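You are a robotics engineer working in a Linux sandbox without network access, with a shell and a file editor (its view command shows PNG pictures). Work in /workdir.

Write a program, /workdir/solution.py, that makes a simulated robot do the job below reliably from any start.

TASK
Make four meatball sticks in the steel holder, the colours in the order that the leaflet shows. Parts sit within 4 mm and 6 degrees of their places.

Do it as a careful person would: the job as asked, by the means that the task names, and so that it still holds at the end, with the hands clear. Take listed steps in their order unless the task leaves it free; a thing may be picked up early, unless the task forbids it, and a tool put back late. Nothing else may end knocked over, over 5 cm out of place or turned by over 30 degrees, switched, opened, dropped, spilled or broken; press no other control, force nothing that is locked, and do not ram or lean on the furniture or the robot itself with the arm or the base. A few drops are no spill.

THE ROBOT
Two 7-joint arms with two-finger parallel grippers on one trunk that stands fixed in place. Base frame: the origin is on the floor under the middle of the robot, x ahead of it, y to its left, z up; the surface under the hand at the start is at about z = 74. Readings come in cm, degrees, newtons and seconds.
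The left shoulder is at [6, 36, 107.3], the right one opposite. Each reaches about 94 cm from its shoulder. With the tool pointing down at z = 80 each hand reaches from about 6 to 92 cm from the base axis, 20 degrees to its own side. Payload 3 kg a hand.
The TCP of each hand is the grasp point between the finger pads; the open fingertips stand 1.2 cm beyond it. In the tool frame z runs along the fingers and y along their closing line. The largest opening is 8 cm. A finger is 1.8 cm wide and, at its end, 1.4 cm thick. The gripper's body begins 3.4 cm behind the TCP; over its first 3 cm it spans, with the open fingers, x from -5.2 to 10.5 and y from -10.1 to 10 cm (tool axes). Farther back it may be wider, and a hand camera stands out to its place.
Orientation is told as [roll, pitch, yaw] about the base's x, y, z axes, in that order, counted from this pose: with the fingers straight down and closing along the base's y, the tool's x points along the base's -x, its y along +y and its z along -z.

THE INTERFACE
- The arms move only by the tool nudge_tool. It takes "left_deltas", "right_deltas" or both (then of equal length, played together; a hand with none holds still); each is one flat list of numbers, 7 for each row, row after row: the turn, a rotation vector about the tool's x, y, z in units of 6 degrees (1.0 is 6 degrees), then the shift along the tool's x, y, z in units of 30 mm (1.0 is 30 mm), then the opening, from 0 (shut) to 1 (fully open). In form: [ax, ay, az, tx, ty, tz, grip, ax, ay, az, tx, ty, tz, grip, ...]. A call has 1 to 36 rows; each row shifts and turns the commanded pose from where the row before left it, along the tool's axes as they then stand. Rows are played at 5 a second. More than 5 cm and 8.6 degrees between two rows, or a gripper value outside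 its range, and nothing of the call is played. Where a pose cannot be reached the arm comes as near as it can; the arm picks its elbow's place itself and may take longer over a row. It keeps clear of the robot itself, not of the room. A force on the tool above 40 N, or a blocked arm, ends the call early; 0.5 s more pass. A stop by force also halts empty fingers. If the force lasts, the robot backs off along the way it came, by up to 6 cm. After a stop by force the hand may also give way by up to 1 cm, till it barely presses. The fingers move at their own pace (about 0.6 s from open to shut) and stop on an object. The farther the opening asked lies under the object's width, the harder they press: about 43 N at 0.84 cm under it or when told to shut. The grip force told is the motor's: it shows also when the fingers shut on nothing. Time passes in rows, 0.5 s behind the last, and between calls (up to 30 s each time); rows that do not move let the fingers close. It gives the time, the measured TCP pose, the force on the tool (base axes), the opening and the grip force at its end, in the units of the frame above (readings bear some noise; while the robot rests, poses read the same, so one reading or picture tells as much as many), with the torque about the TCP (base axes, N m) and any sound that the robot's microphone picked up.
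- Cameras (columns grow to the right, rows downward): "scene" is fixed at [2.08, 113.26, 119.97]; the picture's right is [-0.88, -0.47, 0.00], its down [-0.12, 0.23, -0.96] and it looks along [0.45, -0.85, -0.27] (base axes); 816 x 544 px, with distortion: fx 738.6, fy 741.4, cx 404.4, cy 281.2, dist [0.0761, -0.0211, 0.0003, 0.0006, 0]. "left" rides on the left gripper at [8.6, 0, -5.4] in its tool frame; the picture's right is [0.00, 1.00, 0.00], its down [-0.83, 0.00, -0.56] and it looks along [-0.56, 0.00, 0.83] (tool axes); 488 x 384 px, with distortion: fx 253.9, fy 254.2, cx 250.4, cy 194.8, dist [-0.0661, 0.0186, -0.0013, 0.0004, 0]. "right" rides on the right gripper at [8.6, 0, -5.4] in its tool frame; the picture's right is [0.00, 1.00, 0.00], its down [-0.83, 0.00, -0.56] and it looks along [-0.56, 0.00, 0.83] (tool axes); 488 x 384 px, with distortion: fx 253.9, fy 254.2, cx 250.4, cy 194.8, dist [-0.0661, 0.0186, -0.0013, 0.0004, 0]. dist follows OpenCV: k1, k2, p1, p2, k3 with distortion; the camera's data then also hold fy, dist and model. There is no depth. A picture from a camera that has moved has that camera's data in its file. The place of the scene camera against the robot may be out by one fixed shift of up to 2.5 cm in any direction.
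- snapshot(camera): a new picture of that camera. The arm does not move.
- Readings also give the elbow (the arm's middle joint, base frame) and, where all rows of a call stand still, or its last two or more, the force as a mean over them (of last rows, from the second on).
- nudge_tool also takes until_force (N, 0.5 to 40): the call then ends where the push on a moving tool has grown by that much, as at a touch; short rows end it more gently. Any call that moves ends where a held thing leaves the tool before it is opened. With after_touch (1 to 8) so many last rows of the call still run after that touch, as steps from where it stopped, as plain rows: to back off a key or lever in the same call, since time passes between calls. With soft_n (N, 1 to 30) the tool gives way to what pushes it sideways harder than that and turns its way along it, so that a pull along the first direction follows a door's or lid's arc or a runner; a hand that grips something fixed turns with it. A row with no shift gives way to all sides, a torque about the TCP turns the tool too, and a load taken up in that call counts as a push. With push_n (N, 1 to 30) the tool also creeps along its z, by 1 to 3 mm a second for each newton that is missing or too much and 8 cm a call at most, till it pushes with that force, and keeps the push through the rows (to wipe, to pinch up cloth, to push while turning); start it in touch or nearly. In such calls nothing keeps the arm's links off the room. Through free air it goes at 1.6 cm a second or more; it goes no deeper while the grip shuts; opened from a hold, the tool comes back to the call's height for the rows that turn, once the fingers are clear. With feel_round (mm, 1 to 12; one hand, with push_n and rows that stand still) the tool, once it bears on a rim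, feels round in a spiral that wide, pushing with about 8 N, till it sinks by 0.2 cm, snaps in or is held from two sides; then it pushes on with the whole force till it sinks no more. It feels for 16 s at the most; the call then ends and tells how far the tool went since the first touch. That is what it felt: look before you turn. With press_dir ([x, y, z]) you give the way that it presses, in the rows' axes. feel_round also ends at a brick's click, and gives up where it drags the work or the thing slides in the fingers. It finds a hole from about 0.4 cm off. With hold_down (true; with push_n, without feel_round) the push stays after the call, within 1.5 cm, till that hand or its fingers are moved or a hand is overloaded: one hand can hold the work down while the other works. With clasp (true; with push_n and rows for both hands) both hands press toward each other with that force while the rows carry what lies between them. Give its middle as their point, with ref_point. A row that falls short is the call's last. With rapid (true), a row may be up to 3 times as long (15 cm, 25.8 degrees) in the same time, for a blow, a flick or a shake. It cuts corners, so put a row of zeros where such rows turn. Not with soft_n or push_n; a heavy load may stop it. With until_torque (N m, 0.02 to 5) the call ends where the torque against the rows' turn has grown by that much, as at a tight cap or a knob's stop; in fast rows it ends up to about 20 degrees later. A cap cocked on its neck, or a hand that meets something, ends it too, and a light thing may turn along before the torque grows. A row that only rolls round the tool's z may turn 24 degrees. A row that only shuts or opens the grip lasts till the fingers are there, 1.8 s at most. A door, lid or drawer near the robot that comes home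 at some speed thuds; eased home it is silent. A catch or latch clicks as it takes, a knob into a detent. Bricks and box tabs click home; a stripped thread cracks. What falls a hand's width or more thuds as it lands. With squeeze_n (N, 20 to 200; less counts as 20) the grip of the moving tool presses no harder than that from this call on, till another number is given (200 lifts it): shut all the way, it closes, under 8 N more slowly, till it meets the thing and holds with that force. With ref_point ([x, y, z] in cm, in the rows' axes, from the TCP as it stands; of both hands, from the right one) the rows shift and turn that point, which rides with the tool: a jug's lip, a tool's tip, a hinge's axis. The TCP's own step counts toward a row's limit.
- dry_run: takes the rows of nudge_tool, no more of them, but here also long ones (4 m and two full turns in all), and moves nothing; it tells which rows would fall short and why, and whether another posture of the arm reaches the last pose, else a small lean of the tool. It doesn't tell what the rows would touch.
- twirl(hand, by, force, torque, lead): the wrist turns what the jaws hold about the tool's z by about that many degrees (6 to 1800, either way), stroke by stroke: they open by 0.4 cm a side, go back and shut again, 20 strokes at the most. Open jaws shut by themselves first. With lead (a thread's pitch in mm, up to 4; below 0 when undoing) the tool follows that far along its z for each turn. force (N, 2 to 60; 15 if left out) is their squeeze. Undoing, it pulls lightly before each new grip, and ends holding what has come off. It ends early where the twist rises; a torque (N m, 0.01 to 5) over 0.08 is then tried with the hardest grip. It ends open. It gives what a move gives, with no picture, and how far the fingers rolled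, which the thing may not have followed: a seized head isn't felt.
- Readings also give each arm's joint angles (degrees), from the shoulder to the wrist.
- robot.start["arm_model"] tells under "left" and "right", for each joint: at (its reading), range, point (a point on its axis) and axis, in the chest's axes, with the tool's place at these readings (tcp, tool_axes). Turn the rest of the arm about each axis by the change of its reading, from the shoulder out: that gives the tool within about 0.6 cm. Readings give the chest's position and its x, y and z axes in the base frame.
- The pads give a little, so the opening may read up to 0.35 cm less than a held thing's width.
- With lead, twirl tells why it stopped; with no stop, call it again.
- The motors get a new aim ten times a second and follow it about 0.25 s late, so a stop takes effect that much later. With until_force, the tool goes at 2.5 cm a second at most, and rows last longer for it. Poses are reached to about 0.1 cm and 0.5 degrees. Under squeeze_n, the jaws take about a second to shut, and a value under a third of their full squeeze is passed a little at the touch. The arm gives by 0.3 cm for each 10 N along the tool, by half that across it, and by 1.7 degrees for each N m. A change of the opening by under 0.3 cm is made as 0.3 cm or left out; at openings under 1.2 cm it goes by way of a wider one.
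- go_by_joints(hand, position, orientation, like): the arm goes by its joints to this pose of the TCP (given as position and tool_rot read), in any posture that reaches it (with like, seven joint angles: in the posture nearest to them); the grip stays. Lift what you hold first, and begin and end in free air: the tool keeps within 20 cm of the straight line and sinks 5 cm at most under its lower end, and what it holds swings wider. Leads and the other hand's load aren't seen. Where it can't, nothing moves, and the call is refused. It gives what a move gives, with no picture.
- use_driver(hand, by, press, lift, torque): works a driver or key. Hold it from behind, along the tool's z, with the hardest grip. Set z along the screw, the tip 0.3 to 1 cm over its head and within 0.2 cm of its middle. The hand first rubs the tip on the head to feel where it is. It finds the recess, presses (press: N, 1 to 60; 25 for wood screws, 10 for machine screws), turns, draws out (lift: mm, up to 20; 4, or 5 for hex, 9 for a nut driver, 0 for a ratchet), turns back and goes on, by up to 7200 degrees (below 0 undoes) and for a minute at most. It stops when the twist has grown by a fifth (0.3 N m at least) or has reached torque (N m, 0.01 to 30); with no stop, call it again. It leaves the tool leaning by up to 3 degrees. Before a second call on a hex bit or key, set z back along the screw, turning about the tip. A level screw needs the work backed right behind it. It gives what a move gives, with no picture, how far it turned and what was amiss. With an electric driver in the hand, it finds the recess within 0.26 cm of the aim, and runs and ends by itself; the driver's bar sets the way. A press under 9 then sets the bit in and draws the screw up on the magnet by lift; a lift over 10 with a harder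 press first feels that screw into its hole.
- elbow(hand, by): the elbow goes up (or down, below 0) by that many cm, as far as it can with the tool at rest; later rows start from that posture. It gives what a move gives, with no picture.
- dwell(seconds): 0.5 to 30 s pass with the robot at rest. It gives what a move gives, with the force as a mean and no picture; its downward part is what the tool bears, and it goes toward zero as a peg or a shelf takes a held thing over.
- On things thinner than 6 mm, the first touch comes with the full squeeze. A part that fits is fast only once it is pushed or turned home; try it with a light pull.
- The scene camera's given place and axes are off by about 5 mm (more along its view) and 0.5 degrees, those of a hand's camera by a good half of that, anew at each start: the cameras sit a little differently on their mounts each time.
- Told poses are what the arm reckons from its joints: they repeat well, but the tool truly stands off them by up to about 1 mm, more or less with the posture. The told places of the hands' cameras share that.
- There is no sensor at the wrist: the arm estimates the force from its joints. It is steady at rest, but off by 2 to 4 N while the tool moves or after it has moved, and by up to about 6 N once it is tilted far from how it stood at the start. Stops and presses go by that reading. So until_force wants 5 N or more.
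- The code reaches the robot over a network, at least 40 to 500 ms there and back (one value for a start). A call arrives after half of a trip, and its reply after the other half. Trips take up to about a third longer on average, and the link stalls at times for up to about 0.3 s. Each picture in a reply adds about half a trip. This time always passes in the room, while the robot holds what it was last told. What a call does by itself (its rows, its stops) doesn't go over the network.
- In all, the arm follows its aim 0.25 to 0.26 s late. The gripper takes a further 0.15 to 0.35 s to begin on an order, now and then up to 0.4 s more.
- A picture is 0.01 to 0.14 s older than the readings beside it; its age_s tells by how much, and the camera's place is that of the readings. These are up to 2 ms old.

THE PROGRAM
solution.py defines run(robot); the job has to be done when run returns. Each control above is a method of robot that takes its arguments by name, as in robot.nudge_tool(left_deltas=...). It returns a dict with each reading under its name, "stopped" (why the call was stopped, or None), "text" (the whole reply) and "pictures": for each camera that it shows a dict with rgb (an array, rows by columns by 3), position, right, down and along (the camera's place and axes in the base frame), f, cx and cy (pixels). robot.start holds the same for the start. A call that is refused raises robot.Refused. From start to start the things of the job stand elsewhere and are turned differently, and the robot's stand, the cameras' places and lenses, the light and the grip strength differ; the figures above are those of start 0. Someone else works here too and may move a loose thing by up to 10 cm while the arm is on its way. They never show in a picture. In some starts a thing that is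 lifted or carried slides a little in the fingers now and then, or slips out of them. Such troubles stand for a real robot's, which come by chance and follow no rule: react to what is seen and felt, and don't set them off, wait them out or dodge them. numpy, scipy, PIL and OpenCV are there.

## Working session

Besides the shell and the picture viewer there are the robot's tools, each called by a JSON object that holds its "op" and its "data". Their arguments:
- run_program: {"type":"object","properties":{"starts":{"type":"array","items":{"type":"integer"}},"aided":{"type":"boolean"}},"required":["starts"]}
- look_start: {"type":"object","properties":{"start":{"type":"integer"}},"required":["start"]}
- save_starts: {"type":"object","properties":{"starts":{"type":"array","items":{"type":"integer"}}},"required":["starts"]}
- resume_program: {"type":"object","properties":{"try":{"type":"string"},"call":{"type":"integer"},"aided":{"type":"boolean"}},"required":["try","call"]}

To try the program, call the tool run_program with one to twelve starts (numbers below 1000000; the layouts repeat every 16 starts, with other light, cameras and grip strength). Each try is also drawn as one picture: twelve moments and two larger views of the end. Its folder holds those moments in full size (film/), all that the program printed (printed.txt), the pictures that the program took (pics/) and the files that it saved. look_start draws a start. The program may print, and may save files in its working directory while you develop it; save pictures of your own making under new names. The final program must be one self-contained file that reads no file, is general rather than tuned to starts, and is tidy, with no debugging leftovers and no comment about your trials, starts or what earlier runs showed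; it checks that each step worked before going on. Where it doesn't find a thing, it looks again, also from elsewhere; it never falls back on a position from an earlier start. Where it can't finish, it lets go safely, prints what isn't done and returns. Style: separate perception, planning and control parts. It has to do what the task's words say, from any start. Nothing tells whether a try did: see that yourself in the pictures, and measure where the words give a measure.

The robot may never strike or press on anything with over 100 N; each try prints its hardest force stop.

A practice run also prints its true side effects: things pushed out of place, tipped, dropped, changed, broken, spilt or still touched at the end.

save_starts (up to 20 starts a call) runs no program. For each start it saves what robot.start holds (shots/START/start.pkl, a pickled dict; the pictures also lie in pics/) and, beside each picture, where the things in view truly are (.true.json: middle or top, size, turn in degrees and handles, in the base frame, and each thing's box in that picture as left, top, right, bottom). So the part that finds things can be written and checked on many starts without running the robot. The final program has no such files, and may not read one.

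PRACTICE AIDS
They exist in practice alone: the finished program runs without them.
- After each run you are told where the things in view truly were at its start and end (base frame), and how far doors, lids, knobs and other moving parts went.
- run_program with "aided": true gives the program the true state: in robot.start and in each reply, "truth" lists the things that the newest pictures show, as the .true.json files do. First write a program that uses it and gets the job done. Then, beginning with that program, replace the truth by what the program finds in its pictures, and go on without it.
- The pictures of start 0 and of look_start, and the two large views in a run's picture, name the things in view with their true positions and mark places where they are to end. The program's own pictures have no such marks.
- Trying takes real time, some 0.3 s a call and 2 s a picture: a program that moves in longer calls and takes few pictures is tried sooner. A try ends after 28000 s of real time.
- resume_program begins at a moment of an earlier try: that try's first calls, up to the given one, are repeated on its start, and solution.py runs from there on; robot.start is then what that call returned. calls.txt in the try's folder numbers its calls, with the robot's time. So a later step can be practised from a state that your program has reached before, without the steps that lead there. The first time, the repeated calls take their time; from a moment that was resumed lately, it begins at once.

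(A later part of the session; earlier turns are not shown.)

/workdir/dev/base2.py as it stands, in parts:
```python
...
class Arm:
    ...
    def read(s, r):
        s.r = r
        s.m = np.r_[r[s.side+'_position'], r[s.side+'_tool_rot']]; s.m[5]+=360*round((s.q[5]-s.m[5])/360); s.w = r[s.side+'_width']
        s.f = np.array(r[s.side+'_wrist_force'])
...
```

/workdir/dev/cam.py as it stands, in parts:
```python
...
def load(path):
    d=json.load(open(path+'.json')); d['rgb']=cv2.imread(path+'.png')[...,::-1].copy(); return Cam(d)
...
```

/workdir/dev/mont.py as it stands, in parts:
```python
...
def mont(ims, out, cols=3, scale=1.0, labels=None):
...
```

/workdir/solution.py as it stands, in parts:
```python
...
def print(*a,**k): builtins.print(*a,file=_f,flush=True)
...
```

{"op": "run_program", "data": {"starts": [5,14,15,6,10,29], "aided": true}}

```text
start 5: the program ran to its end; ended at 112 s after 101 calls; force stops 0; side effects: none; picture: runs/006_start5/film.png
truly, at the start (base frame, cm): bamboo stick middle [81.9, 9.3, 81.9], turned -90.0 degrees; bamboo stick middle [81.9, 3.3, 81.9], turned -90.0 degrees; bamboo stick middle [81.5, -2.7, 81.9], turned -90.0 degrees; bamboo stick middle [81.4, -9.2, 81.9], turned -90.0 degrees; pierced black meatball middle [58.6, -25.0, 75.3], turned 97.0 degrees; pierced fish ball middle [91.5, -36.9, 75.2], turned -23.0 degrees; pierced prawn ball middle [55.8, 9.4, 75.2], turned -114.0 degrees; pierced black meatball middle [53.5, 26.5, 75.2], turned 122.0 degrees; pierced fish ball middle [77.8, 4.8, 76.1], turned -1.0 degrees; pierced prawn ball middle [72.8, 25.9, 76.1], turned 170.0 degrees; pierced black meatball middle [67.6, -28.8, 76.1], turned 28.0 degrees; pierced prawn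 ball middle [75.8, -27.1, 76.1], turned 176.0 degrees; pierced prawn ball middle [58.6, -14.0, 75.2], turned -124.0 degrees; pierced black meatball middle [90.5, -30.7, 75.2], turned -118.0 degrees; pierced fish ball middle [81.5, 21.2, 76.1], turned -73.0 degrees; pierced fish ball middle [84.5, -31.0, 76.1], turned 90.0 degrees
truly, at the end (base frame, cm): bamboo stick middle [81.9, 9.3, 81.9], turned -90.0 degrees; bamboo stick middle [81.9, 3.3, 81.9], turned -90.0 degrees; bamboo stick middle [81.5, -2.7, 81.9], turned -90.0 degrees; bamboo stick middle [81.4, -9.2, 81.9], turned -90.0 degrees; pierced black meatball middle [58.6, -25.0, 75.3], turned 97.0 degrees; pierced fish ball middle [91.5, -36.9, 75.2], turned -23.0 degrees; pierced prawn ball middle [55.8, 9.4, 75.2], turned -114.0 degrees; pierced black meatball middle [53.5, 26.5, 75.2], turned 122.0 degrees; pierced fish ball middle [77.8, 4.8, 76.1], turned -1.0 degrees; pierced prawn ball middle [72.8, 25.9, 76.1], turned 170.0 degrees; pierced black meatball middle [67.6, -28.8, 76.1], turned 28.0 degrees; pierced prawn ball middle [75.8, -27.1, 76.1], turned 176.0 degrees; pierced prawn ball middle [58.6, -14.0, 75.2], turned -124.0 degrees; pierced fish ball middle [81.5, 21.2, 76.1], turned -73.0 degrees

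start 14: the program ran to its end; ended at 130 s after 91 calls; force stops 0; side effects: none; picture: runs/006_start14/film.png
truly, at the start (base frame, cm): bamboo stick middle [72.0, 4.3, 81.9], turned -90.0 degrees; bamboo stick middle [72.0, -1.7, 81.9], turned -90.0 degrees; bamboo stick middle [72.0, -7.7, 81.9], turned -90.0 degrees; bamboo stick middle [71.4, -14.2, 81.9], turned -90.0 degrees; pierced black meatball middle [54.0, -32.0, 76.1], turned 118.0 degrees; pierced fish ball middle [80.5, -40.9, 75.2], turned -157.0 degrees; pierced prawn ball middle [53.1, 5.4, 76.2], turned 53.0 degrees; pierced black meatball middle [57.1, 20.7, 76.1], turned 11.0 degrees; pierced fish ball middle [79.1, 29.0, 75.2], turned -51.0 degrees; pierced prawn ball middle [62.6, 23.5, 76.1], turned 35.0 degrees; pierced black meatball middle [53.9, -26.3, 76.1], turned 102.0 degrees; pierced prawn ball middle [71.8, -19.9, 76.1], turned -92.0 degrees; pierced prawn ball middle [49.0, -14.4, 75.3], turned 66.0 degrees; pierced black meatball middle [79.5, -31.4, 75.2], turned 14.0 degrees; pierced fish ball middle [70.7, 20.3, 76.1], turned 27.0 degrees; pierced fish ball middle [59.3, -22.7, 76.1], turned -148.0 degrees
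truly, at the end (base frame, cm): bamboo stick middle [72.0, 4.3, 81.9], turned -90.0 degrees; bamboo stick middle [72.0, -1.7, 81.9], turned -90.0 degrees; bamboo stick middle [72.0, -7.7, 81.9], turned -90.0 degrees; bamboo stick middle [71.4, -14.2, 81.9], turned -90.0 degrees; pierced black meatball middle [61.4, -30.3, 76.1], turned 118.0 degrees; pierced fish ball middle [80.5, -40.9, 75.2], turned -157.0 degrees; pierced prawn ball middle [53.1, 5.4, 76.2], turned 53.0 degrees; pierced black meatball middle [57.1, 20.7, 76.1], turned 11.0 degrees; pierced fish ball middle [79.1, 29.0, 75.2], turned -51.0 degrees; pierced prawn ball middle [62.6, 23.5, 76.1], turned 35.0 degrees; pierced black meatball middle [53.9, -26.3, 76.1], turned 102.0 degrees; pierced prawn ball middle [71.8, -19.9, 76.1], turned -92.0 degrees; pierced prawn ball middle [49.0, -14.4, 75.3], turned 66.0 degrees; pierced black meatball middle [79.5, -31.4, 75.2], turned 14.0 degrees; pierced fish ball middle [70.7, 20.3, 76.1], turned 27.0 degrees; pierced fish ball middle [59.3, -22.7, 76.1], turned -148.0 degrees

start 15: the program ran to its end; ended at 128 s after 101 calls; force stops 0; side effects: none; picture: runs/006_start15/film.png
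truly, at the start (base frame, cm): bamboo stick middle [71.9, -0.7, 81.9], turned -90.0 degrees; bamboo stick middle [71.9, -6.7, 81.9], turned -90.0 degrees; bamboo stick middle [71.5, -12.7, 81.9], turned -90.0 degrees; bamboo stick middle [71.4, -19.3, 81.9], turned -90.0 degrees; pierced black meatball middle [57.7, -37.8, 76.1], turned 147.0 degrees; pierced fish ball middle [74.3, -35.0, 76.1], turned -27.0 degrees; pierced prawn ball middle [46.3, 0.2, 75.2], turned -122.0 degrees; pierced black meatball middle [60.0, 14.6, 76.1], turned 2.0 degrees; pierced fish ball middle [79.7, 19.1, 75.2], turned -46.0 degrees; pierced prawn ball middle [64.1, 21.3, 76.1], turned -67.0 degrees; pierced black meatball middle [56.7, -30.0, 76.1], turned -90.0 degrees; pierced prawn ball middle [67.3, -44.8, 75.2], turned -20.0 degrees; pierced prawn ball middle [63.6, 7.0, 76.1], turned 13.0 degrees; pierced black meatball middle [73.3, -46.9, 75.3], turned 51.0 degrees; pierced fish ball middle [82.1, 13.0, 75.2], turned -70.0 degrees; pierced fish ball middle [69.2, -24.3, 76.1], turned -45.0 degrees
truly, at the end (base frame, cm): bamboo stick middle [71.9, -0.7, 81.9], turned -90.0 degrees; bamboo stick middle [71.9, -6.7, 81.9], turned -90.0 degrees; bamboo stick middle [71.5, -12.7, 81.9], turned -90.0 degrees; bamboo stick middle [71.4, -19.3, 81.9], turned -90.0 degrees; pierced black meatball middle [57.7, -37.8, 76.1], turned 147.0 degrees; pierced fish ball middle [74.3, -35.0, 76.1], turned -27.0 degrees; pierced prawn ball middle [46.3, 0.2, 75.2], turned -122.0 degrees; pierced black meatball middle [60.0, 14.6, 76.1], turned 2.0 degrees; pierced fish ball middle [79.7, 19.1, 75.2], turned -46.0 degrees; pierced prawn ball middle [64.1, 21.3, 76.1], turned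 -67.0 degrees; pierced black meatball middle [56.7, -30.0, 76.1], turned -90.0 degrees; pierced prawn ball middle [67.3, -44.8, 75.2], turned -20.0 degrees; pierced prawn ball middle [63.6, 7.0, 76.1], turned 13.0 degrees; pierced black meatball middle [73.3, -46.9, 75.3], turned 51.0 degrees; pierced fish ball middle [82.1, 13.0, 75.2], turned -70.0 degrees; pierced fish ball middle [69.2, -24.3, 76.1], turned -45.0 degrees

start 6: the program ran to its end; ended at 112 s after 97 calls; force stops 0; side effects: none; picture: runs/006_start6/film.png
truly, at the start (base frame, cm): bamboo stick middle [72.0, -0.7, 81.9], turned -90.0 degrees; bamboo stick middle [72.0, -6.7, 81.9], turned -90.0 degrees; bamboo stick middle [72.0, -12.7, 81.9], turned -90.0 degrees; bamboo stick middle [71.4, -19.3, 81.9], turned -90.0 degrees; pierced black meatball middle [53.3, -35.3, 76.1], turned -174.0 degrees; pierced fish ball middle [66.9, -31.1, 76.1], turned -33.0 degrees; pierced prawn ball middle [62.5, 7.3, 76.1], turned -32.0 degrees; pierced black meatball middle [59.2, 14.8, 76.1], turned -136.0 degrees; pierced fish ball middle [68.8, 20.0, 76.1], turned 38.0 degrees; pierced prawn ball middle [63.3, 21.6, 76.2], turned -40.0 degrees; pierced black meatball middle [55.4, -30.2, 76.1], turned 122.0 degrees; pierced prawn ball middle [60.7, -27.8, 76.1], turned -90.0 degrees; pierced prawn ball middle [46.0, 2.5, 75.2], turned 1.0 degrees; pierced black meatball middle [70.1, -40.3, 76.1], turned 17.0 degrees; pierced fish ball middle [71.9, 28.0, 75.2], turned 8.0 degrees; pierced fish ball middle [80.8, -36.7, 75.2], turned 137.0 degrees
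truly, at the end (base frame, cm): bamboo stick middle [72.0, -0.7, 81.9], turned -90.0 degrees; bamboo stick middle [72.0, -6.7, 81.9], turned -90.0 degrees; bamboo stick middle [72.0, -12.7, 81.9], turned -90.0 degrees; bamboo stick middle [71.4, -19.3, 81.9], turned -90.0 degrees; pierced black meatball middle [53.3, -35.3, 76.1], turned -174.0 degrees; pierced fish ball middle [66.9, -31.1, 76.1], turned -33.0 degrees; pierced prawn ball middle [62.5, 7.3, 76.1], turned -32.0 degrees; pierced black meatball middle [59.2, 14.8, 76.1], turned -136.0 degrees; pierced fish ball middle [68.8, 20.0, 76.1], turned 38.0 degrees; pierced prawn ball middle [63.3, 21.6, 76.2], turned -40.0 degrees; pierced black meatball middle [55.4, -30.2, 76.1], turned 122.0 degrees; pierced prawn ball middle [60.7, -27.8, 76.1], turned -90.0 degrees; pierced prawn ball middle [46.0, 2.5, 75.2], turned 1.0 degrees; pierced black meatball middle [70.1, -40.3, 76.1], turned 17.0 degrees; pierced fish ball middle [71.9, 28.0, 75.2], turned 8.0 degrees; pierced fish ball middle [80.8, -36.7, 75.2], turned 137.0 degrees

start 10: the program ran to its end; ended at 106 s after 101 calls; force stops 0; side effects: none; picture: runs/006_start10/film.png
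truly, at the start (base frame, cm): bamboo stick middle [76.9, 4.3, 81.9], turned -90.0 degrees; bamboo stick middle [76.9, -1.7, 81.9], turned -90.0 degrees; bamboo stick middle [76.5, -7.7, 81.9], turned -90.0 degrees; bamboo stick middle [76.4, -14.2, 81.9], turned -90.0 degrees; pierced black meatball middle [60.9, -33.5, 76.1], turned -44.0 degrees; pierced fish ball middle [70.4, -33.7, 76.1], turned 59.0 degrees; pierced prawn ball middle [68.4, 15.2, 76.1], turned -177.0 degrees; pierced black meatball middle [65.4, 21.5, 76.1], turned -123.0 degrees; pierced fish ball middle [76.8, 11.0, 76.1], turned 119.0 degrees; pierced prawn ball middle [69.4, 26.6, 76.1], turned -86.0 degrees; pierced black meatball middle [58.7, -25.2, 76.1], turned 23.0 degrees; pierced prawn ball middle [67.8, -41.8, 75.2], turned -156.0 degrees; pierced prawn ball middle [47.8, 8.2, 75.2], turned 104.0 degrees; pierced black meatball middle [86.7, -31.1, 75.2], turned 159.0 degrees; pierced fish ball middle [78.9, 17.8, 76.1], turned -128.0 degrees; pierced fish ball middle [77.7, -34.1, 76.1], turned -55.0 degrees
truly, at the end (base frame, cm): bamboo stick middle [76.9, 4.3, 81.9], turned -90.0 degrees; bamboo stick middle [76.9, -1.7, 81.9], turned -90.0 degrees; bamboo stick middle [76.5, -7.7, 81.9], turned -90.0 degrees; bamboo stick middle [76.4, -14.2, 81.9], turned -90.0 degrees; pierced black meatball middle [60.9, -33.5, 76.1], turned -44.0 degrees; pierced fish ball middle [70.4, -33.7, 76.1], turned 59.0 degrees; pierced prawn ball middle [68.4, 15.2, 76.1], turned -177.0 degrees; pierced black meatball middle [65.4, 21.5, 76.1], turned -123.0 degrees; pierced fish ball middle [76.8, 11.0, 76.1], turned 119.0 degrees; pierced prawn ball middle [69.4, 26.6, 76.1], turned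 -86.0 degrees; pierced black meatball middle [58.7, -25.2, 76.1], turned 23.0 degrees; pierced prawn ball middle [67.8, -41.8, 75.2], turned -156.0 degrees; pierced prawn ball middle [47.8, 8.2, 75.2], turned 104.0 degrees; pierced black meatball middle [86.7, -31.1, 75.2], turned 159.0 degrees; pierced fish ball middle [78.9, 17.8, 76.1], turned -128.0 degrees; pierced fish ball middle [77.7, -34.1, 76.1], turned -55.0 degrees

start 29: the program ran to its end; ended at 85 s after 85 calls; force stops 0; side effects: none; picture: runs/006_start29/film.png
truly, at the start (base frame, cm): bamboo stick middle [71.9, -5.7, 81.9], turned -90.0 degrees; bamboo stick middle [71.9, -11.7, 81.9], turned -90.0 degrees; bamboo stick middle [71.5, -17.7, 81.9], turned -90.0 degrees; bamboo stick middle [71.4, -24.2, 81.9], turned -90.0 degrees; pierced black meatball middle [53.1, -39.7, 76.1], turned -29.0 degrees; pierced fish ball middle [74.5, -38.6, 76.1], turned 20.0 degrees; pierced prawn ball middle [64.2, 5.0, 76.1], turned -90.0 degrees; pierced black meatball middle [45.6, 12.2, 75.2], turned -14.0 degrees; pierced fish ball middle [68.2, -11.7, 76.1], turned 117.0 degrees; pierced prawn ball middle [64.2, 12.5, 76.1], turned -90.0 degrees; pierced black meatball middle [56.7, -35.0, 76.1], turned -90.0 degrees; pierced prawn ball middle [65.3, -43.8, 76.1], turned 72.0 degrees; pierced prawn ball middle [48.5, -2.0, 75.2], turned 93.0 degrees; pierced black meatball middle [70.7, -30.3, 76.1], turned 95.0 degrees; pierced fish ball middle [72.5, 4.0, 76.1], turned -106.0 degrees; pierced fish ball middle [63.0, -50.0, 75.2], turned -167.0 degrees
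truly, at the end (base frame, cm): bamboo stick middle [71.9, -5.7, 81.9], turned -90.0 degrees; bamboo stick middle [71.9, -11.7, 81.9], turned -90.0 degrees; bamboo stick middle [71.5, -17.7, 81.9], turned -90.0 degrees; bamboo stick middle [71.4, -24.2, 81.9], turned -90.0 degrees; pierced black meatball middle [53.1, -39.7, 76.1], turned -29.0 degrees; pierced fish ball middle [74.5, -38.6, 76.1], turned 20.0 degrees; pierced prawn ball middle [64.2, 5.0, 76.1], turned -90.0 degrees; pierced black meatball middle [45.6, 12.2, 75.2], turned -14.0 degrees; pierced fish ball middle [68.2, -11.7, 76.1], turned 117.0 degrees; pierced prawn ball middle [64.2, 12.5, 76.1], turned -90.0 degrees; pierced black meatball middle [56.7, -35.0, 76.1], turned -90.0 degrees; pierced prawn ball middle [65.3, -43.8, 76.1], turned 72.0 degrees; pierced prawn ball middle [48.5, -2.0, 75.2], turned 93.0 degrees; pierced black meatball middle [70.7, -30.3, 76.1], turned 95.0 degrees; pierced fish ball middle [72.5, 4.0, 76.1], turned -106.0 degrees; pierced fish ball middle [63.0, -50.0, 75.2], turned -167.0 degrees
```

```bash
cd /workdir
cat > dev/data.py <<'EOF'
import pickle, cv2, numpy as np, glob
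RUNS=sorted(glob.glob('/workdir/runs/00[56]_start*'))
def log(run):
    L=pickle.load(open(run+'/log.pkl','rb'))
    for e in L: e['pic']['rgb']=cv2.imdecode(e['pic']['rgb'],1)
    return L
np.set_printoptions(suppress=True,precision=2,linewidth=200)
EOF
python3 - <<'EOF'
import sys; sys.path.insert(0,'/workdir/dev')
from data import *; from mont import mont
L=log(RUNS[4]); print(RUNS)
E=[e for e in L if e['side']=='right' and e['tag'] not in('open0','shut0')][:12]
mont([e['pic']['rgb'][...,::-1] for e in E],'/workdir/v/m.png',4,1,[e['tag'] for e in E])
ims=[]
for r in RUNS[:8]:
    L=log(r); a=[e for e in L if e['side']=='left']
    ims+=[a[0]['pic']['rgb'][255:345,335:425,::-1],a[1]['pic']['rgb'][255:345,205:295,::-1]]
mont(ims[:12],'/workdir/v/m2.png',6,3.5)
EOF
```

```text
['/workdir/runs/005_start1', '/workdir/runs/005_start9', '/workdir/runs/006_start10', '/workdir/runs/006_start14', '/workdir/runs/006_start15', '/workdir/runs/006_start29', '/workdir/runs/006_start5', '/workdir/runs/006_start6']
```

View /workdir/v/m.png

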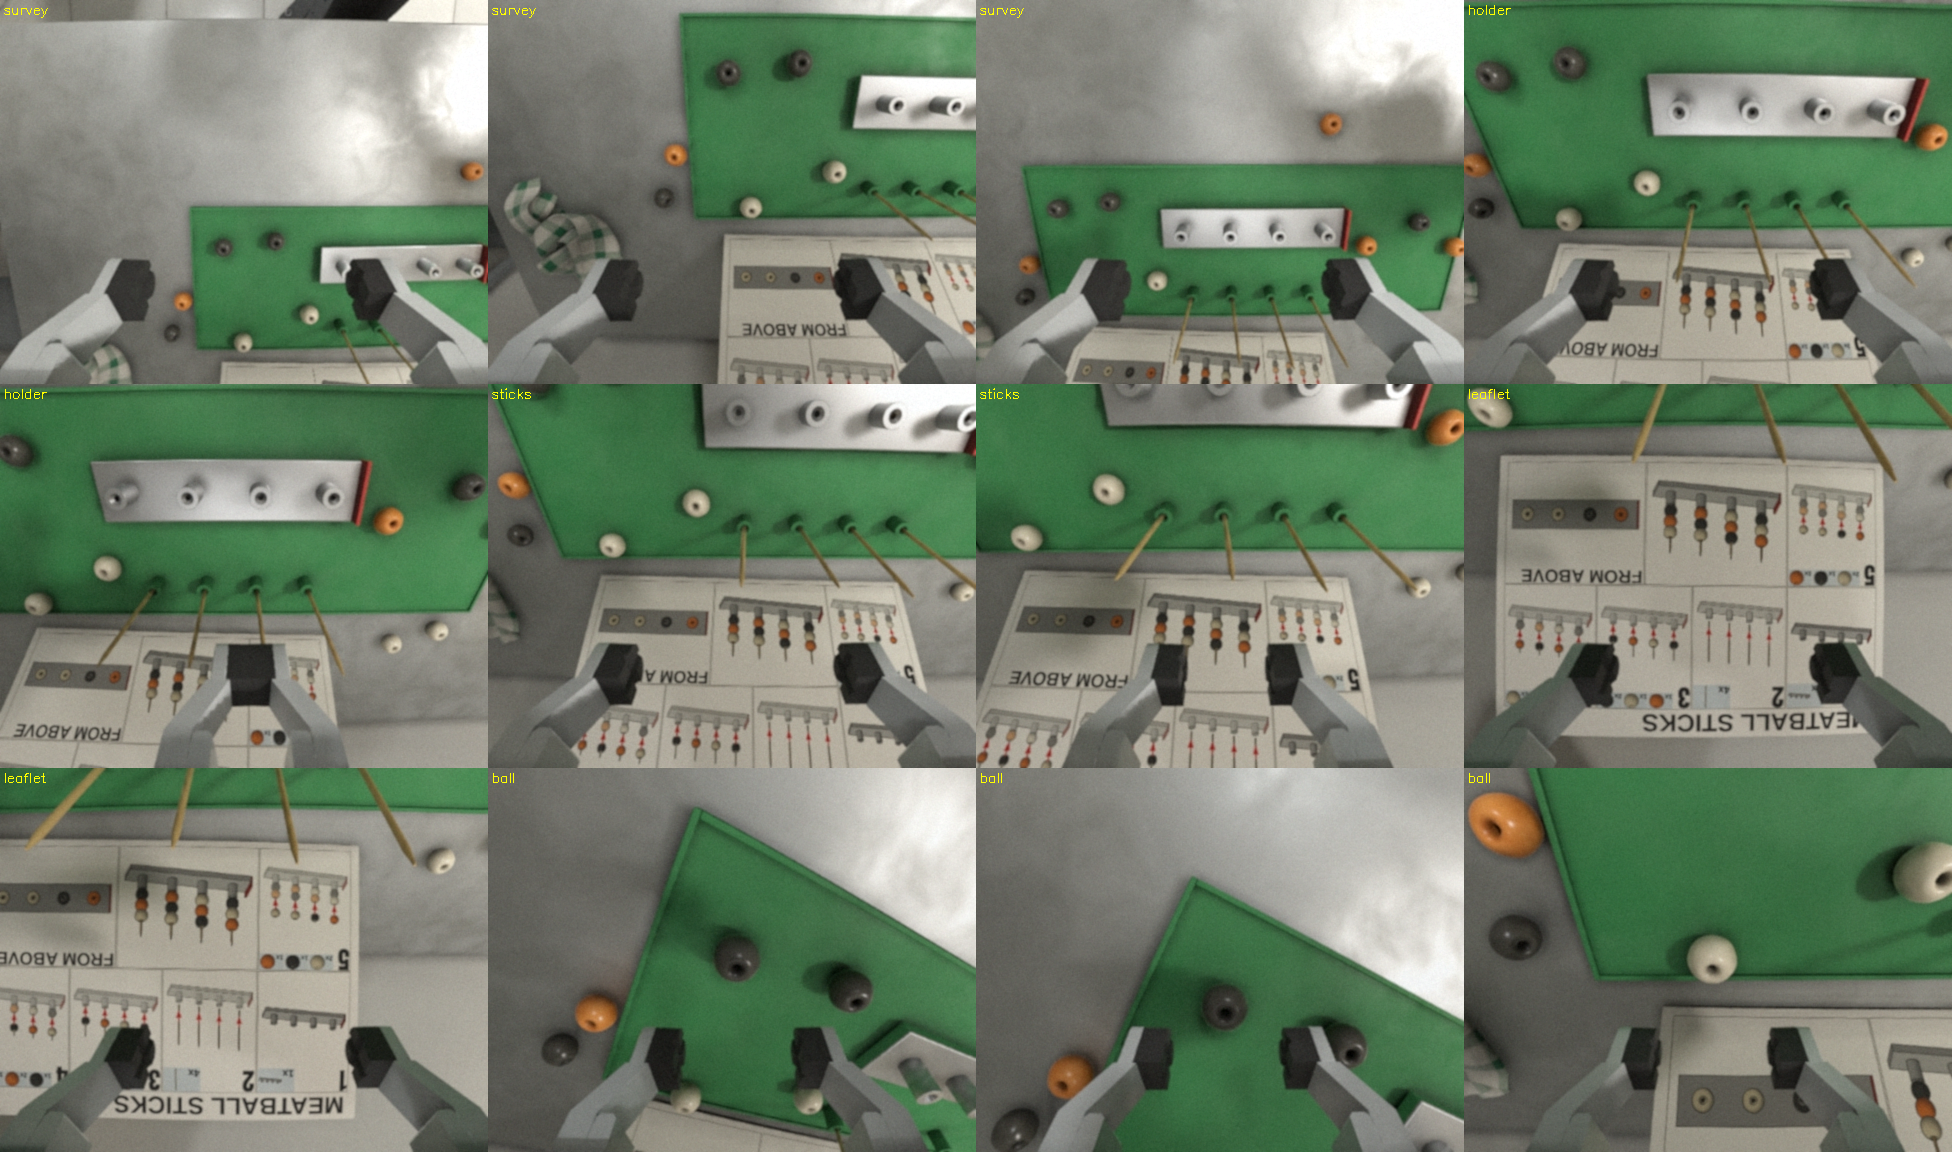

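View /workdir/v/m2.png

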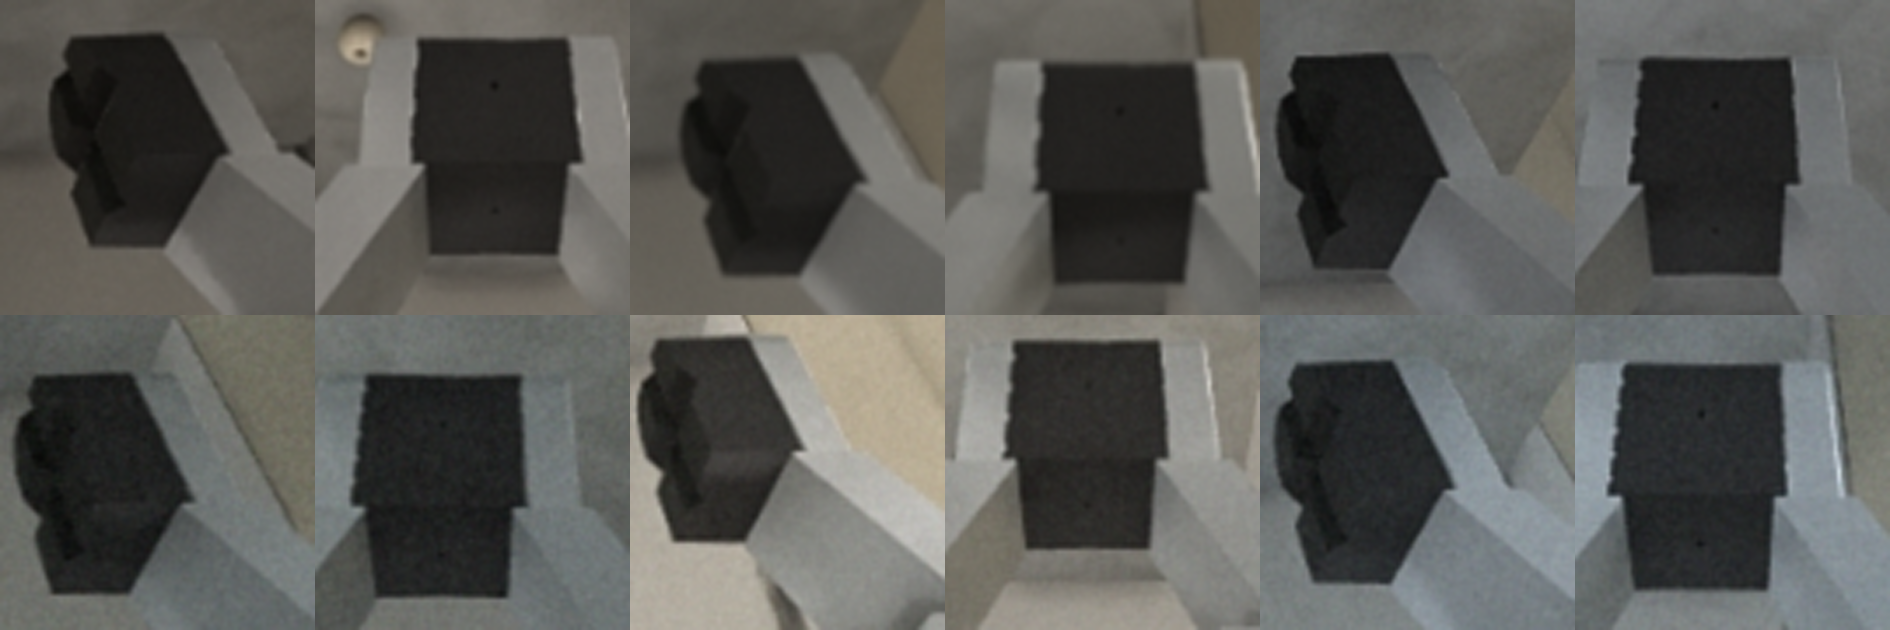

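```bash
mkdir -p /workdir/src; cd /workdir; cat > src/a_head.py <<'EOF'
"""Make four meatball sticks in the steel holder, in the leaflet's order of colours.

Parts: geometry, perception, planning, control, and the job that ties them together.
Lengths are in cm and angles in degrees. A pose is [x, y, z, roll, pitch, yaw] in the base frame.
"""
import itertools
from dataclasses import dataclass, field

import cv2
import numpy as np
from scipy import ndimage
from scipy.optimize import least_squares, minimize
from scipy.spatial.transform import Rotation

# ======================================================================================
# Geometry: sizes of the parts and of the robot, and small helpers
# ======================================================================================

TABLE_Z = 74.0                      # nominal; the true level is measured from the holder
TRAY_FLOOR, TRAY_RIM = 0.9, 1.3     # heights over the table, as are the next three
PLATE_TOP, SOCKET_TOP, BORE_BOTTOM = 2.1, 5.3, 2.3
PLATE_HALF = np.array([13.0, 3.0])
SOCKET_PITCH, SOCKET_RADIUS = 6.5, 1.0
STICK_LENGTH, STICK_RADIUS = 14.0, 0.2
BALL_RADIUS, BALL_HALF, MOUTH_RADIUS = 1.4, 1.2, 0.45
STICKS, LAYERS = 4, 3
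PRAWN, FISH, BLACK = "prawn ball", "fish ball", "black meatball"

UP = np.array([0.0, 0.0, 1.0])
TOOL_DOWN = np.diag([-1.0, 1.0, -1.0])
CAMERA_PLACE = np.array([8.62, 0.0, -5.43])
CAMERA_AXES = Rotation.from_euler("zy", [90.0, -34.26], degrees=True).as_matrix()
SHOULDER = {"left": np.array([6.0, 36.0, 107.3]), "right": np.array([6.0, -36.0, 107.3])}


def unit(v):
    v = np.asarray(v, float)
    return v / np.linalg.norm(v, axis=-1, keepdims=True)


def heading(degrees):
    """The level unit vector at this angle from the base's x."""
    return np.array([np.cos(np.radians(degrees)), np.sin(np.radians(degrees)), 0.0])


def bearing(v):
    return np.degrees(np.arctan2(v[1], v[0]))


def angle_between(a, b):
    return np.degrees(np.arccos(np.clip(np.dot(unit(a), unit(b)), -1, 1)))


def across(v):
    """Two unit vectors square to v (or to each row of v) and to each other."""
    first = unit(np.cross(v, [0.31, 0.95, 0.02]))
    return first, np.cross(unit(v), first)


def axes_of(pose):
    """The tool's axes, as columns, at this pose."""
    return Rotation.from_euler("xyz", pose[3:], degrees=True).as_matrix() @ TOOL_DOWN


def make_pose(place, yaw=0.0, pitch=0.0):
    return np.array([*place, 0.0, pitch, yaw], float)


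def shifted(pose, shift):
    return np.r_[pose[:3] + shift, pose[3:]]


def box_corners(low, high):
    return np.array(list(itertools.product(*zip(low, high))), float)

EOF
cat > src/b_view.py <<'EOF'

# ======================================================================================
# Perception
# ======================================================================================

class View:
    """One picture with its camera model; for a hand's camera also the tool's pose."""

    def __init__(self, picture, opening=None, mount_error=np.zeros(6)):
        self.picture, self.opening = picture, opening
        self.rgb = picture["rgb"].astype(np.float32)
        self.matrix = np.array([[picture["f"], 0, picture["cx"]],
                                [0, picture.get("fy", picture["f"]), picture["cy"]], [0, 0, 1.0]])
        self.dist = np.asarray(picture.get("dist", np.zeros(5)), float)
        self.told_origin = np.asarray(picture["position"], float)
        self.told_axes = np.array([picture["right"], picture["down"], picture["along"]], float).T
        self.tool_axes = self.told_axes @ CAMERA_AXES.T
        self.tcp = self.told_origin - self.tool_axes @ CAMERA_PLACE
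        self.remount(mount_error)
        self.free = self._free_of_fingers()

    def remount(self, error):
        """Correct the told camera by a shift (tool axes) and a turn (camera axes, degrees)."""
        self.origin = self.told_origin + self.tool_axes @ error[:3]
        self.axes = self.told_axes @ Rotation.from_rotvec(error[3:], degrees=True).as_matrix()

    def from_tool(self, points):
        return self.tcp + np.asarray(points) @ self.tool_axes.T

    def to_tool(self, points):
        return (np.asarray(points) - self.tcp) @ self.tool_axes

    def project(self, points):
        """Pixels of base-frame points; what lies behind or far aside lands outside the picture."""
        q = (np.asarray(points) - self.origin) @ self.axes
        depth = np.maximum(q[..., 2], 1e-3)
        x, y = np.clip(q[..., 0] / depth, -1.7, 1.7), np.clip(q[..., 1] / depth, -1.7, 1.7)
        k1, k2, p1, p2, k3 = self.dist
        r2 = x * x + y * y
        gain = 1 + r2 * (k1 + r2 * (k2 + r2 * k3))
        u = x * gain + 2 * p1 * x * y + p2 * (r2 + 2 * x * x)
        v = y * gain + p1 * (r2 + 2 * y * y) + 2 * p2 * x * y
        return np.stack([u, v], -1) * np.diag(self.matrix)[:2] + self.matrix[:2, 2]

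    def rays(self, pixels):
        pixels = np.asarray(pixels, float)
        flat = cv2.undistortPointsIter(pixels.reshape(-1, 1, 2), self.matrix, self.dist, None, None,
                                       (cv2.TERM_CRITERIA_COUNT, 12, 0))[:, 0]
        return unit(np.c_[flat, np.ones(len(flat))] @ self.axes.T).reshape(*pixels.shape[:-1], 3)

    def on_level(self, pixels, z):
        """Where the pixels' rays meet the level z; rays that don't go down end far away."""
        rays = self.rays(pixels)
        return self.origin + rays * ((z - self.origin[2]) / np.minimum(rays[..., 2:], -0.02))

    def sees(self, pixels):
        """Which pixels lie in the picture and are not hidden by the camera's own fingers."""
        return sample(self.free, pixels) > 0.99

    def _free_of_fingers(self):
        free = np.ones(self.rgb.shape[:2], np.float32)
        if self.opening is not None:
            half = self.opening / 2
            for side in (-1, 1):
                tip = box_corners([-1.0, half - 0.1, -0.8], [1.0, half + 1.5, 1.3])
                root = box_corners([-1.1, half + 0.6, -3.6], [1.2, half + 2.9, -2.0])
                pixels = self.project(self.from_tool(np.r_[tip, root] * [1, side, 1]))
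                cv2.fillConvexPoly(free, cv2.convexHull(np.round(pixels).astype(np.int32)), 0)
        return free


def sample(image, pixels):
    """Bilinear values of an image at an array of pixels; zero outside of it."""
    flat = np.asarray(pixels, np.float32).reshape(-1, 2)
    count = len(flat)
    grid = np.pad(flat, ((0, -count % 512), (0, 0))).reshape(-1, 512, 2)
    values = cv2.remap(image, grid, None, cv2.INTER_LINEAR)
    return values.reshape(-1, *image.shape[2:])[:count].reshape(*np.shape(pixels)[:-1], *image.shape[2:])


def blur(image, sigma):
    return cv2.GaussianBlur(image, (0, 0), sigma)


def crest(profiles):
    """The highest point of each row, to a fraction of a step, and its value."""
    rows = np.arange(len(profiles))
    at = profiles[:, 1:-1].argmax(1) + 1
    before, top, after = (profiles[rows, at + k] for k in (-1, 0, 1))
    bend = np.minimum(before - 2 * top + after, -1e-9)
    return at + np.clip((before - after) / (2 * bend), -1, 1), top


def peaks(score, spacing, least):
    """Indices of the local maxima of a map that pass a least value, best first."""
    found = np.argwhere((score == ndimage.maximum_filter(score, spacing)) & (score > least))
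    return found[np.argsort(-score[tuple(found.T)])]

EOF
cat > dev/p_ball.py <<'EOF'

# ---- balls ---------------------------------------------------------------------------

def outline_rays(view, centres, angles, sizes=(1.0,)):
    """Rays (centre, angle, size) that graze balls of these relative sizes at these centres."""
    line = np.atleast_2d(centres) - view.origin
    first, second = across(line)
    ring = (np.cos(angles)[:, None] * first[:, None] + np.sin(angles)[:, None] * second[:, None])
    sine = np.clip(BALL_RADIUS * np.asarray(sizes) / np.linalg.norm(line, axis=1)[:, None], 0, 0.9)
    return (ring[:, :, None] * sine[:, None, :, None]
            + unit(line)[:, None, None] * np.sqrt(1 - sine ** 2)[:, None, :, None])


def roundness(view, centres):
    """For each centre, how well the picture's edges run along a ball's outline there (1 at best)."""
    image = blur(np.sqrt(view.rgb), 1.0)
    gx, gy = (cv2.Sobel(image, -1, dx, 1 - dx, scale=1 / 8) for dx in (1, 0))
    xx, yy, xy = (gx * gx).sum(2), (gy * gy).sum(2), (gx * gy).sum(2)
    grain = np.dstack([xx - yy, 2 * xy]) / (xx + yy + 0.12 ** 2)[..., None] * view.free[..., None]
    angles = np.linspace(0, 2 * np.pi, 20, endpoint=False)
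    rim = view.project(view.origin + outline_rays(view, centres, angles)[:, :, 0])
    tx, ty = np.moveaxis(unit(np.roll(rim, -1, 1) - np.roll(rim, 1, 1) + 1e-9), -1, 0)
    found = sample(grain, rim)
    agreement = (found[..., 0] * (ty * ty - tx * tx) - found[..., 1] * 2 * tx * ty).sum(1)
    return agreement / np.maximum(view.sees(rim).sum(1), 0.8 * len(angles))


def fit_ball(view, centre, axis=None):
    """Fit a ball's outline near a centre. Gives the centre and the share of the outline found."""
    image = blur(view.rgb, 0.8)
    angles = np.linspace(0, 2 * np.pi, 72, endpoint=False)
    for reach in (0.3, 0.15, 0.1):
        radius = view.matrix[0, 0] * BALL_RADIUS / np.linalg.norm(centre - view.origin)
        reach = max(reach, 2.0 / radius)
        sizes = np.linspace(1 - reach, 1 + reach, int(4 * reach * radius) + 3)
        rays = outline_rays(view, centre, angles, sizes)[0]
        pixels = view.project(view.origin + rays)
        slope = np.linalg.norm(np.gradient(sample(image, pixels), axis=1), axis=2)
        at, strength = crest(slope)
        use = view.sees(pixels[:, [0, -1]]).all(1)
        if axis is not None:
            use &= np.abs(unit(rays[:, -1] - rays[:, 0]) @ axis) < 0.8
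        if use.sum() < 16:
            return centre, 0.0
        edge = unit(rays[:, 0] + (rays[:, -1] - rays[:, 0]) * (at / (len(sizes) - 1))[:, None])[use]
        weight = np.minimum(strength[use] / 3, 1)

        def misses(c):
            gap = np.linalg.norm(np.cross(edge, c - view.origin), axis=1) - BALL_RADIUS
            return gap * radius / BALL_RADIUS

        start = centre
        centre = least_squares(lambda c: np.r_[weight * misses(c), 0.3 * (c - start)], start,
                               loss="cauchy", f_scale=0.4 + reach * radius / 8).x
    hits = (np.abs(misses(centre)) < 0.5 + 0.02 * radius) & (strength[use] > 1.0)
    return centre, hits.sum() / max(use.sum(), 30)


def ball_tint(view, centre):
    """The median colour of a ball's face."""
    rays = outline_rays(view, centre, np.linspace(0, 2 * np.pi, 24), np.linspace(0.2, 0.8, 6))
    pixels = view.project(view.origin + rays.reshape(-1, 3))
    seen = view.sees(pixels)
    return np.median(sample(view.rgb, pixels[seen] if seen.any() else pixels), axis=0)


def spot_balls(view, table_z):
    """Centres of what looks like a loose ball in a picture, with the share of the outline found."""
    height, width = view.free.shape
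    pixels = np.dstack(np.meshgrid(np.arange(0, width, 2.0), np.arange(0, height, 2.0)))
    centres = view.on_level(pixels, table_z + BALL_HALF + TRAY_FLOOR / 2)
    near = np.linalg.norm(centres - view.origin, axis=2) < 58
    score = np.zeros(near.shape)
    if near.any():
        score[near] = roundness(view, centres[near])
    return [(*fit_ball(view, centres[i, j]), score[i, j]) for i, j in peaks(score, 7, 0.42)[:40]]
EOF
cat > dev/e1.py <<'EOF'
import sys,time; sys.path.insert(0,'/workdir/dev')
from data import *
for f in ['src/a_head.py','src/b_view.py','dev/p_ball.py']: exec(open('/workdir/'+f).read())
print(CAMERA_AXES.T)
rows=[];miss=[];t0=time.time();n=0
for run in RUNS:
    for k,e in enumerate(log(run)):
        if e['tag'] in('open0','shut0','leaflet'): continue
        v=View(e['pic'],e['w']); n+=1
        T=[t for t in e['truth'] if 'ball' in t['name']]; used=set()
        for c,q,s in spot_balls(v,74):
            px=v.project(c); rad=254*1.4/np.linalg.norm(c-v.origin)
            d=[np.linalg.norm(v.project(np.array(t['centre']))-px)/rad for t in T]
            j=int(np.argmin(d)) if d and min(d)<0.6 else None
            if j is not None: used.add(j)
            rows.append(dict(run=run,k=k,side=e['side'],tag=e['tag'],c=c,q=q,s=s,t=T[j] if j is not None else None,tint=ball_tint(v,c),rad=rad,px=px,o=v.told_origin,A=v.told_axes,TA=v.tool_axes))
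        for j,t in enumerate(T):
            c=np.array(t['centre']); rim=v.project(v.origin+outline_rays(v,c,np.linspace(0,6.28,20))[0,:,0])
            if j not in used and v.sees(rim).mean()>0.85 and np.linalg.norm(c-v.origin)<52: miss.append((run[-7:],k,t['name'],c,v.project(c),roundness(v,c[None])))
pickle.dump(rows,open('/workdir/v/rows.pkl','wb'))
print('per view',(time.time()-t0)/n,n)
tp=[r for r in rows if r['t']]; fp=[r for r in rows if not r['t']]
print(len(tp),len(fp),len(miss)); [print(m) for m in miss[:12]]
for nm,S in(('tp',tp),('fp',fp)):
    print(nm,'s',np.percentile([r['s'] for r in S],[0,2,10,50,90,98,100]),'q',np.percentile([r['q'] for r in S],[0,2,10,50,90,98,100]))
EOF
python3 dev/e1.py
```

```text
[[ 0.    1.    0.  ]
 [-0.83  0.   -0.56]
 [-0.56  0.    0.83]]
per view 0.30100877949448884 244
992 2624 58
('_start1', 28, 'pierced black meatball', array([ 67.4, -10.5,  76.1]), array([217.13, 173.81]), array([0.57]))
('_start9', 8, 'pierced fish ball', array([ 87. , -43.9,  75.2]), array([ 33.88, 260.05]), array([0.29]))
('_start9', 9, 'pierced fish ball', array([86.6, 18.7, 75.2]), array([377.79, 207.97]), array([0.48]))
('_start9', 23, 'pierced fish ball', array([ 82.1, -51.1,  75.2]), array([ 39.89, 234.13]), array([0.03]))
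('_start9', 24, 'pierced fish ball', array([ 87. , -43.9,  75.2]), array([ 43.51, 260.  ]), array([0.24]))
('_start9', 25, 'pierced fish ball', array([ 82.1, -51.1,  75.2]), array([ 55.04, 180.97]), array([0.34]))
('_start9', 26, 'pierced fish ball', array([ 87. , -43.9,  75.2]), array([ 54.16, 206.93]), array([0.24]))
('start14', 24, 'pierced black meatball', array([ 54. , -32. ,  76.1]), array([28.73, 37.15]), array([0.53]))
('start15', 6, 'pierced black meatball', array([60. , 14.6, 76.1]), array([393.08, 227.82]), array([0.28]))
('start15', 6, 'pierced prawn ball', array([64.1, 21.3, 76.1]), array([431.96, 252.77]), array([0.19]))
('start15', 7, 'pierced fish ball', array([79.7, 19.1, 75.2]), array([405.83, 251.03]), array([0.39]))
('start15', 8, 'pierced fish ball', array([79.7, 19.1, 75.2]), array([463.95, 249.3 ]), array([0.3]))
tp s [0.42 0.47 0.61 0.85 0.97 0.98 1.02] q [0.   0.47 0.66 0.94 1.   1.   1.  ]
fp s [0.42 0.42 0.43 0.48 0.61 0.81 0.98] q [0.   0.31 0.39 0.53 0.72 0.98 1.  ]
```

```bash
cd /workdir; cat > dev/e2.py <<'EOF'
import sys,time; sys.path.insert(0,'/workdir/dev')
from data import *
for f in ['src/a_head.py','src/b_view.py','dev/p_ball.py']: exec(open('/workdir/'+f).read())
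rows=pickle.load(open('/workdir/v/rows.pkl','rb'))
M={}
for run in RUNS:
    for side in('left','right'):
        S=[r for r in rows if r['run']==run and r['side']==side and r['t'] and r['q']>0.85 and r['t']['tilt']<10]
        dc=np.array([r['A'].T@(r['c']-r['o']) for r in S]); T=np.array([r['t']['centre'] for r in S]); A=np.array([r['A'] for r in S]); TA=np.array([r['TA'] for r in S]); O=np.array([r['o'] for r in S])
        def res(p,full=False):
            o=O+TA@p[:3]; d=np.einsum('nij,nj->ni',A@Rotation.from_rotvec(p[3:6],degrees=True).as_matrix(),dc)
            t=T+p[6:9]-o; rng=np.linalg.norm(d,axis=1)/np.linalg.norm(t,axis=1)
            e=np.cross(unit(d),t)
            return (e,rng,np.linalg.norm(t,axis=1)) if full else np.r_[e.ravel(),p[6:9]*0.7]
        s=least_squares(res,np.zeros(9),loss='soft_l1',f_scale=0.06); e,rng,D=res(s.x,True)
        M[run,side]=s.x[:6]
        print(run[-7:],side,len(S),s.x,'rms %.3f'%np.sqrt((e**2).sum(1).mean()),'range near %.3f %.3f'%(np.median(rng[D<19]),rng[D<19].std()),'far %.3f %.3f'%(np.median(rng[D>25]),rng[D>25].std()))
pickle.dump(M,open('/workdir/v/mounts.pkl','wb')); X=np.array(list(M.values())); print(X.mean(0),X.std(0))
EOF
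python3 dev/e2.py
```

```text
_start1 left 37 [-0.06 -0.2  -0.   -0.33  0.17  0.04  0.05  0.01  0.02] rms 0.051 range near 0.998 0.012 far 1.011 0.018
_start1 right 34 [-0.02  0.13 -0.18 -0.23  0.09 -0.11 -0.1   0.08  0.02] rms 0.058 range near 0.999 0.017 far 1.009 0.016
_start9 left 30 [-0.05 -0.19  0.15  0.37  0.18  0.08 -0.02  0.04 -0.02] rms 0.048 range near 1.007 0.015 far 0.996 0.017
_start9 right 36 [-0.2   0.04  0.39 -0.03  0.11  0.22  0.05  0.01  0.05] rms 0.035 range near 1.019 0.014 far 0.997 0.011
start10 left 54 [ 0.07  0.22 -0.05  0.4  -0.29  0.27  0.06  0.1   0.04] rms 0.049 range near 0.992 0.013 far 1.002 0.015
start10 right 54 [-0.07  0.01 -0.23  0.09  0.22  0.01  0.06  0.15  0.07] rms 0.046 range near 0.986 0.014 far 1.007 0.016
start14 left 42 [-0.07  0.4   0.26 -0.05 -0.29 -0.17 -0.    0.04  0.01] rms 0.037 range near 0.984 0.025 far 0.997 0.019
start14 right 36 [ 0.17 -0.09 -0.26 -0.18 -0.12 -0.16 -0.01  0.01  0.01] rms 0.041 range near 1.020 0.018 far 1.002 0.023
start15 left 40 [ 0.14  0.2  -0.36 -0.48  0.21  0.11 -0.04  0.07 -0.01] rms 0.055 range near 1.002 0.018 far 0.998 0.044
start15 right 32 [-0.28 -0.04  0.   -0.47  0.46  0.   -0.07  0.09  0.03] rms 0.051 range near 0.982 0.019 far 0.995 0.024
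start29 left 35 [-0.08  0.17  0.24 -0.5   0.27 -0.1  -0.13 -0.07  0.04] rms 0.090 range near 0.989 0.006 far 0.997 0.012
start29 right 52 [-0.    0.27 -0.13 -0.22  0.38 -0.02  0.03  0.03  0.01] rms 0.064 range near 0.989 0.013 far 1.003 0.021
_start5 left 30 [-0.45  0.29 -0.04  0.26  0.4  -0.    0.03  0.03  0.04] rms 0.033 range near 1.011 0.016 far 0.997 0.009
_start5 right 53 [-0.09 -0.15  0.06 -0.19  0.13  0.01  0.08  0.07  0.15] rms 0.042 range near 1.000 0.016 far 0.999 0.016
_start6 left 57 [ 0.22 -0.12 -0.21 -0.19 -0.2   0.36 -0.07  0.05  0.  ] rms 0.033 range near 0.990 0.016 far 1.002 0.015
_start6 right 31 [ 0.01 -0.37 -0.27  0.05  0.04  0.15 -0.1   0.01  0.03] rms 0.052 range near 0.983 0.004 far 1.000 0.016
[-0.05  0.04 -0.04 -0.11  0.11  0.04] [0.16 0.21 0.21 0.28 0.22 0.15]
```

```bash
cd /workdir; cat > dev/e3.py <<'EOF'
import sys,time; sys.path.insert(0,'/workdir/dev')
from data import *; from mont import mont
for f in ['src/a_head.py','src/b_view.py','dev/p_ball.py']: exec(open('/workdir/'+f).read())
M=pickle.load(open('/workdir/v/mounts.pkl','rb'))
def edges(g,w):
    a,b,c,d,c2=g; P=[];N=[]
    t=np.linspace(0,1,8)
    for s in(-1,1):
        h=w/2
        for p,q,n in [((a,h+.15,b),(a,h+c-.15,b),(0,0,1)),((a,h+c,b-.2),(a,h+c,-.4),(0,1,0)),((-a,h+.15,-d),(-a,h+c2-.15,-d),(-1,0,0)),((.5,h+c2,-d),(-.6,h+c2,-d),(0,1,0))]:
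            P.append((np.array(p)+t[:,None]*(np.array(q)-p))*[1,s,1]); N.append(np.tile(np.array(n)*[1,s,1],(8,1)))
    return np.vstack(P),np.vstack(N)
G=[];ims=[]
for run in RUNS:
    L=log(run)
    for side in('left','right'):
        V=[View(e['pic'],e['w'],M[run,side]) for e in L if e['side']==side and e['tag'] in('open0','shut0','survey','holder')]
        I=[blur(v.rgb.mean(2),0.8) for v in V]
        g=np.array([0.875,1.1,0.75,0.65,0.65])
        for reach in(0.3,0.15,0.12):
            out=np.zeros((len(V),8))
            for i,(v,im) in enumerate(zip(V,I)):
                P,N=edges(g,v.opening); o=np.linspace(-reach,reach,31)
                pr=sample(im,v.project(v.from_tool(P[:,None]+N[:,None]*o[:,None])))
                at,st=crest(np.gradient(pr,axis=1).reshape(8,8,-1).mean(1)); out[i]=o[0]+at*(o[1]-o[0])
            m=np.median(out,0); m=(m[:4]+m[4:])/2
            g=g+[0,m[0],m[1],m[2]*0.5,m[3]]
        print(run[-7:],side,g,np.median(out,0)[[1,5]],out.std(0)); G.append(g)
        if len(ims)<4:
            v=V[0]; im=cv2.resize(v.picture['rgb'][240:,:,::-1],None,fx=3,fy=3,interpolation=cv2.INTER_CUBIC); fr=cv2.resize(v.free[240:],None,fx=3,fy=3); im[...,0][fr<.5]//=2
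            for p in v.project(v.from_tool(edges(g,v.opening)[0])): cv2.circle(im,(int(p[0]*3+1),int((p[1]-240)*3+1)),1,(0,0,255),-1)
            ims.append(im)
np.set_printoptions(precision=3);print(np.mean(G,0),np.std(G,0)); mont(ims[:2],'/workdir/v/m.png',1)
EOF
python3 dev/e3.py
```

```text
_start1 left [0.88 0.96 0.93 0.53 0.83] [-0.02  0.02] [0.01 0.04 0.03 0.05 0.01 0.05 0.02 0.06]
_start1 right [0.88 1.03 0.93 0.48 0.84] [-0.06  0.06] [0.03 0.03 0.03 0.06 0.01 0.06 0.03 0.06]
_start9 left [0.88 0.94 0.93 0.55 0.83] [ 0.03 -0.03] [0.01 0.05 0.02 0.07 0.01 0.04 0.01 0.04]
_start9 right [0.88 1.   0.95 0.52 0.86] [-0.04  0.05] [0.01 0.06 0.02 0.   0.01 0.05 0.03 0.08]
start10 left [0.88 0.91 0.93 0.59 0.82] [ 0.05 -0.05] [0.01 0.05 0.02 0.06 0.   0.03 0.02 0.03]
start10 right [0.88 0.99 0.94 0.51 0.84] [ 0.05 -0.05] [0.01 0.06 0.02 0.08 0.02 0.03 0.02 0.04]
start14 left [0.88 0.98 0.93 0.52 0.83] [-0.03  0.02] [0.04 0.04 0.02 0.05 0.01 0.05 0.01 0.06]
start14 right [0.88 0.99 0.9  0.48 0.81] [-0.07  0.07] [0.01 0.02 0.01 0.05 0.01 0.04 0.04 0.05]
start15 left [0.88 0.92 0.94 0.59 0.83] [-0.03  0.02] [0.02 0.04 0.01 0.04 0.01 0.05 0.02 0.06]
start15 right [0.88 1.02 0.96 0.46 0.86] [-0.04  0.03] [0.02 0.04 0.01 0.07 0.01 0.06 0.01 0.08]
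start29 left [0.88 1.   0.88 0.55 0.88] [-0.  0.] [0.01 0.09 0.04 0.06 0.   0.06 0.02 0.01]
start29 right [0.88 1.06 0.96 0.46 0.86] [-0.01  0.01] [0.01 0.05 0.01 0.07 0.02 0.06 0.03 0.08]
_start5 left [0.88 0.91 0.93 0.6  0.82] [ 0.04 -0.04] [0.03 0.05 0.05 0.06 0.01 0.04 0.03 0.04]
_start5 right [0.88 0.9  0.93 0.61 0.84] [-0.01  0.01] [0.   0.05 0.03 0.05 0.01 0.06 0.01 0.06]
_start6 left [0.88 0.91 0.95 0.61 0.83] [-0.02  0.02] [0.01 0.05 0.05 0.05 0.01 0.06 0.01 0.06]
_start6 right [0.88 0.89 0.89 0.59 0.78] [ 0.12 -0.12] [0.01 0.   0.01 0.01 0.02 0.1  0.03 0.02]
[0.875 0.963 0.931 0.541 0.836] [0.    0.051 0.022 0.051 0.022]
```

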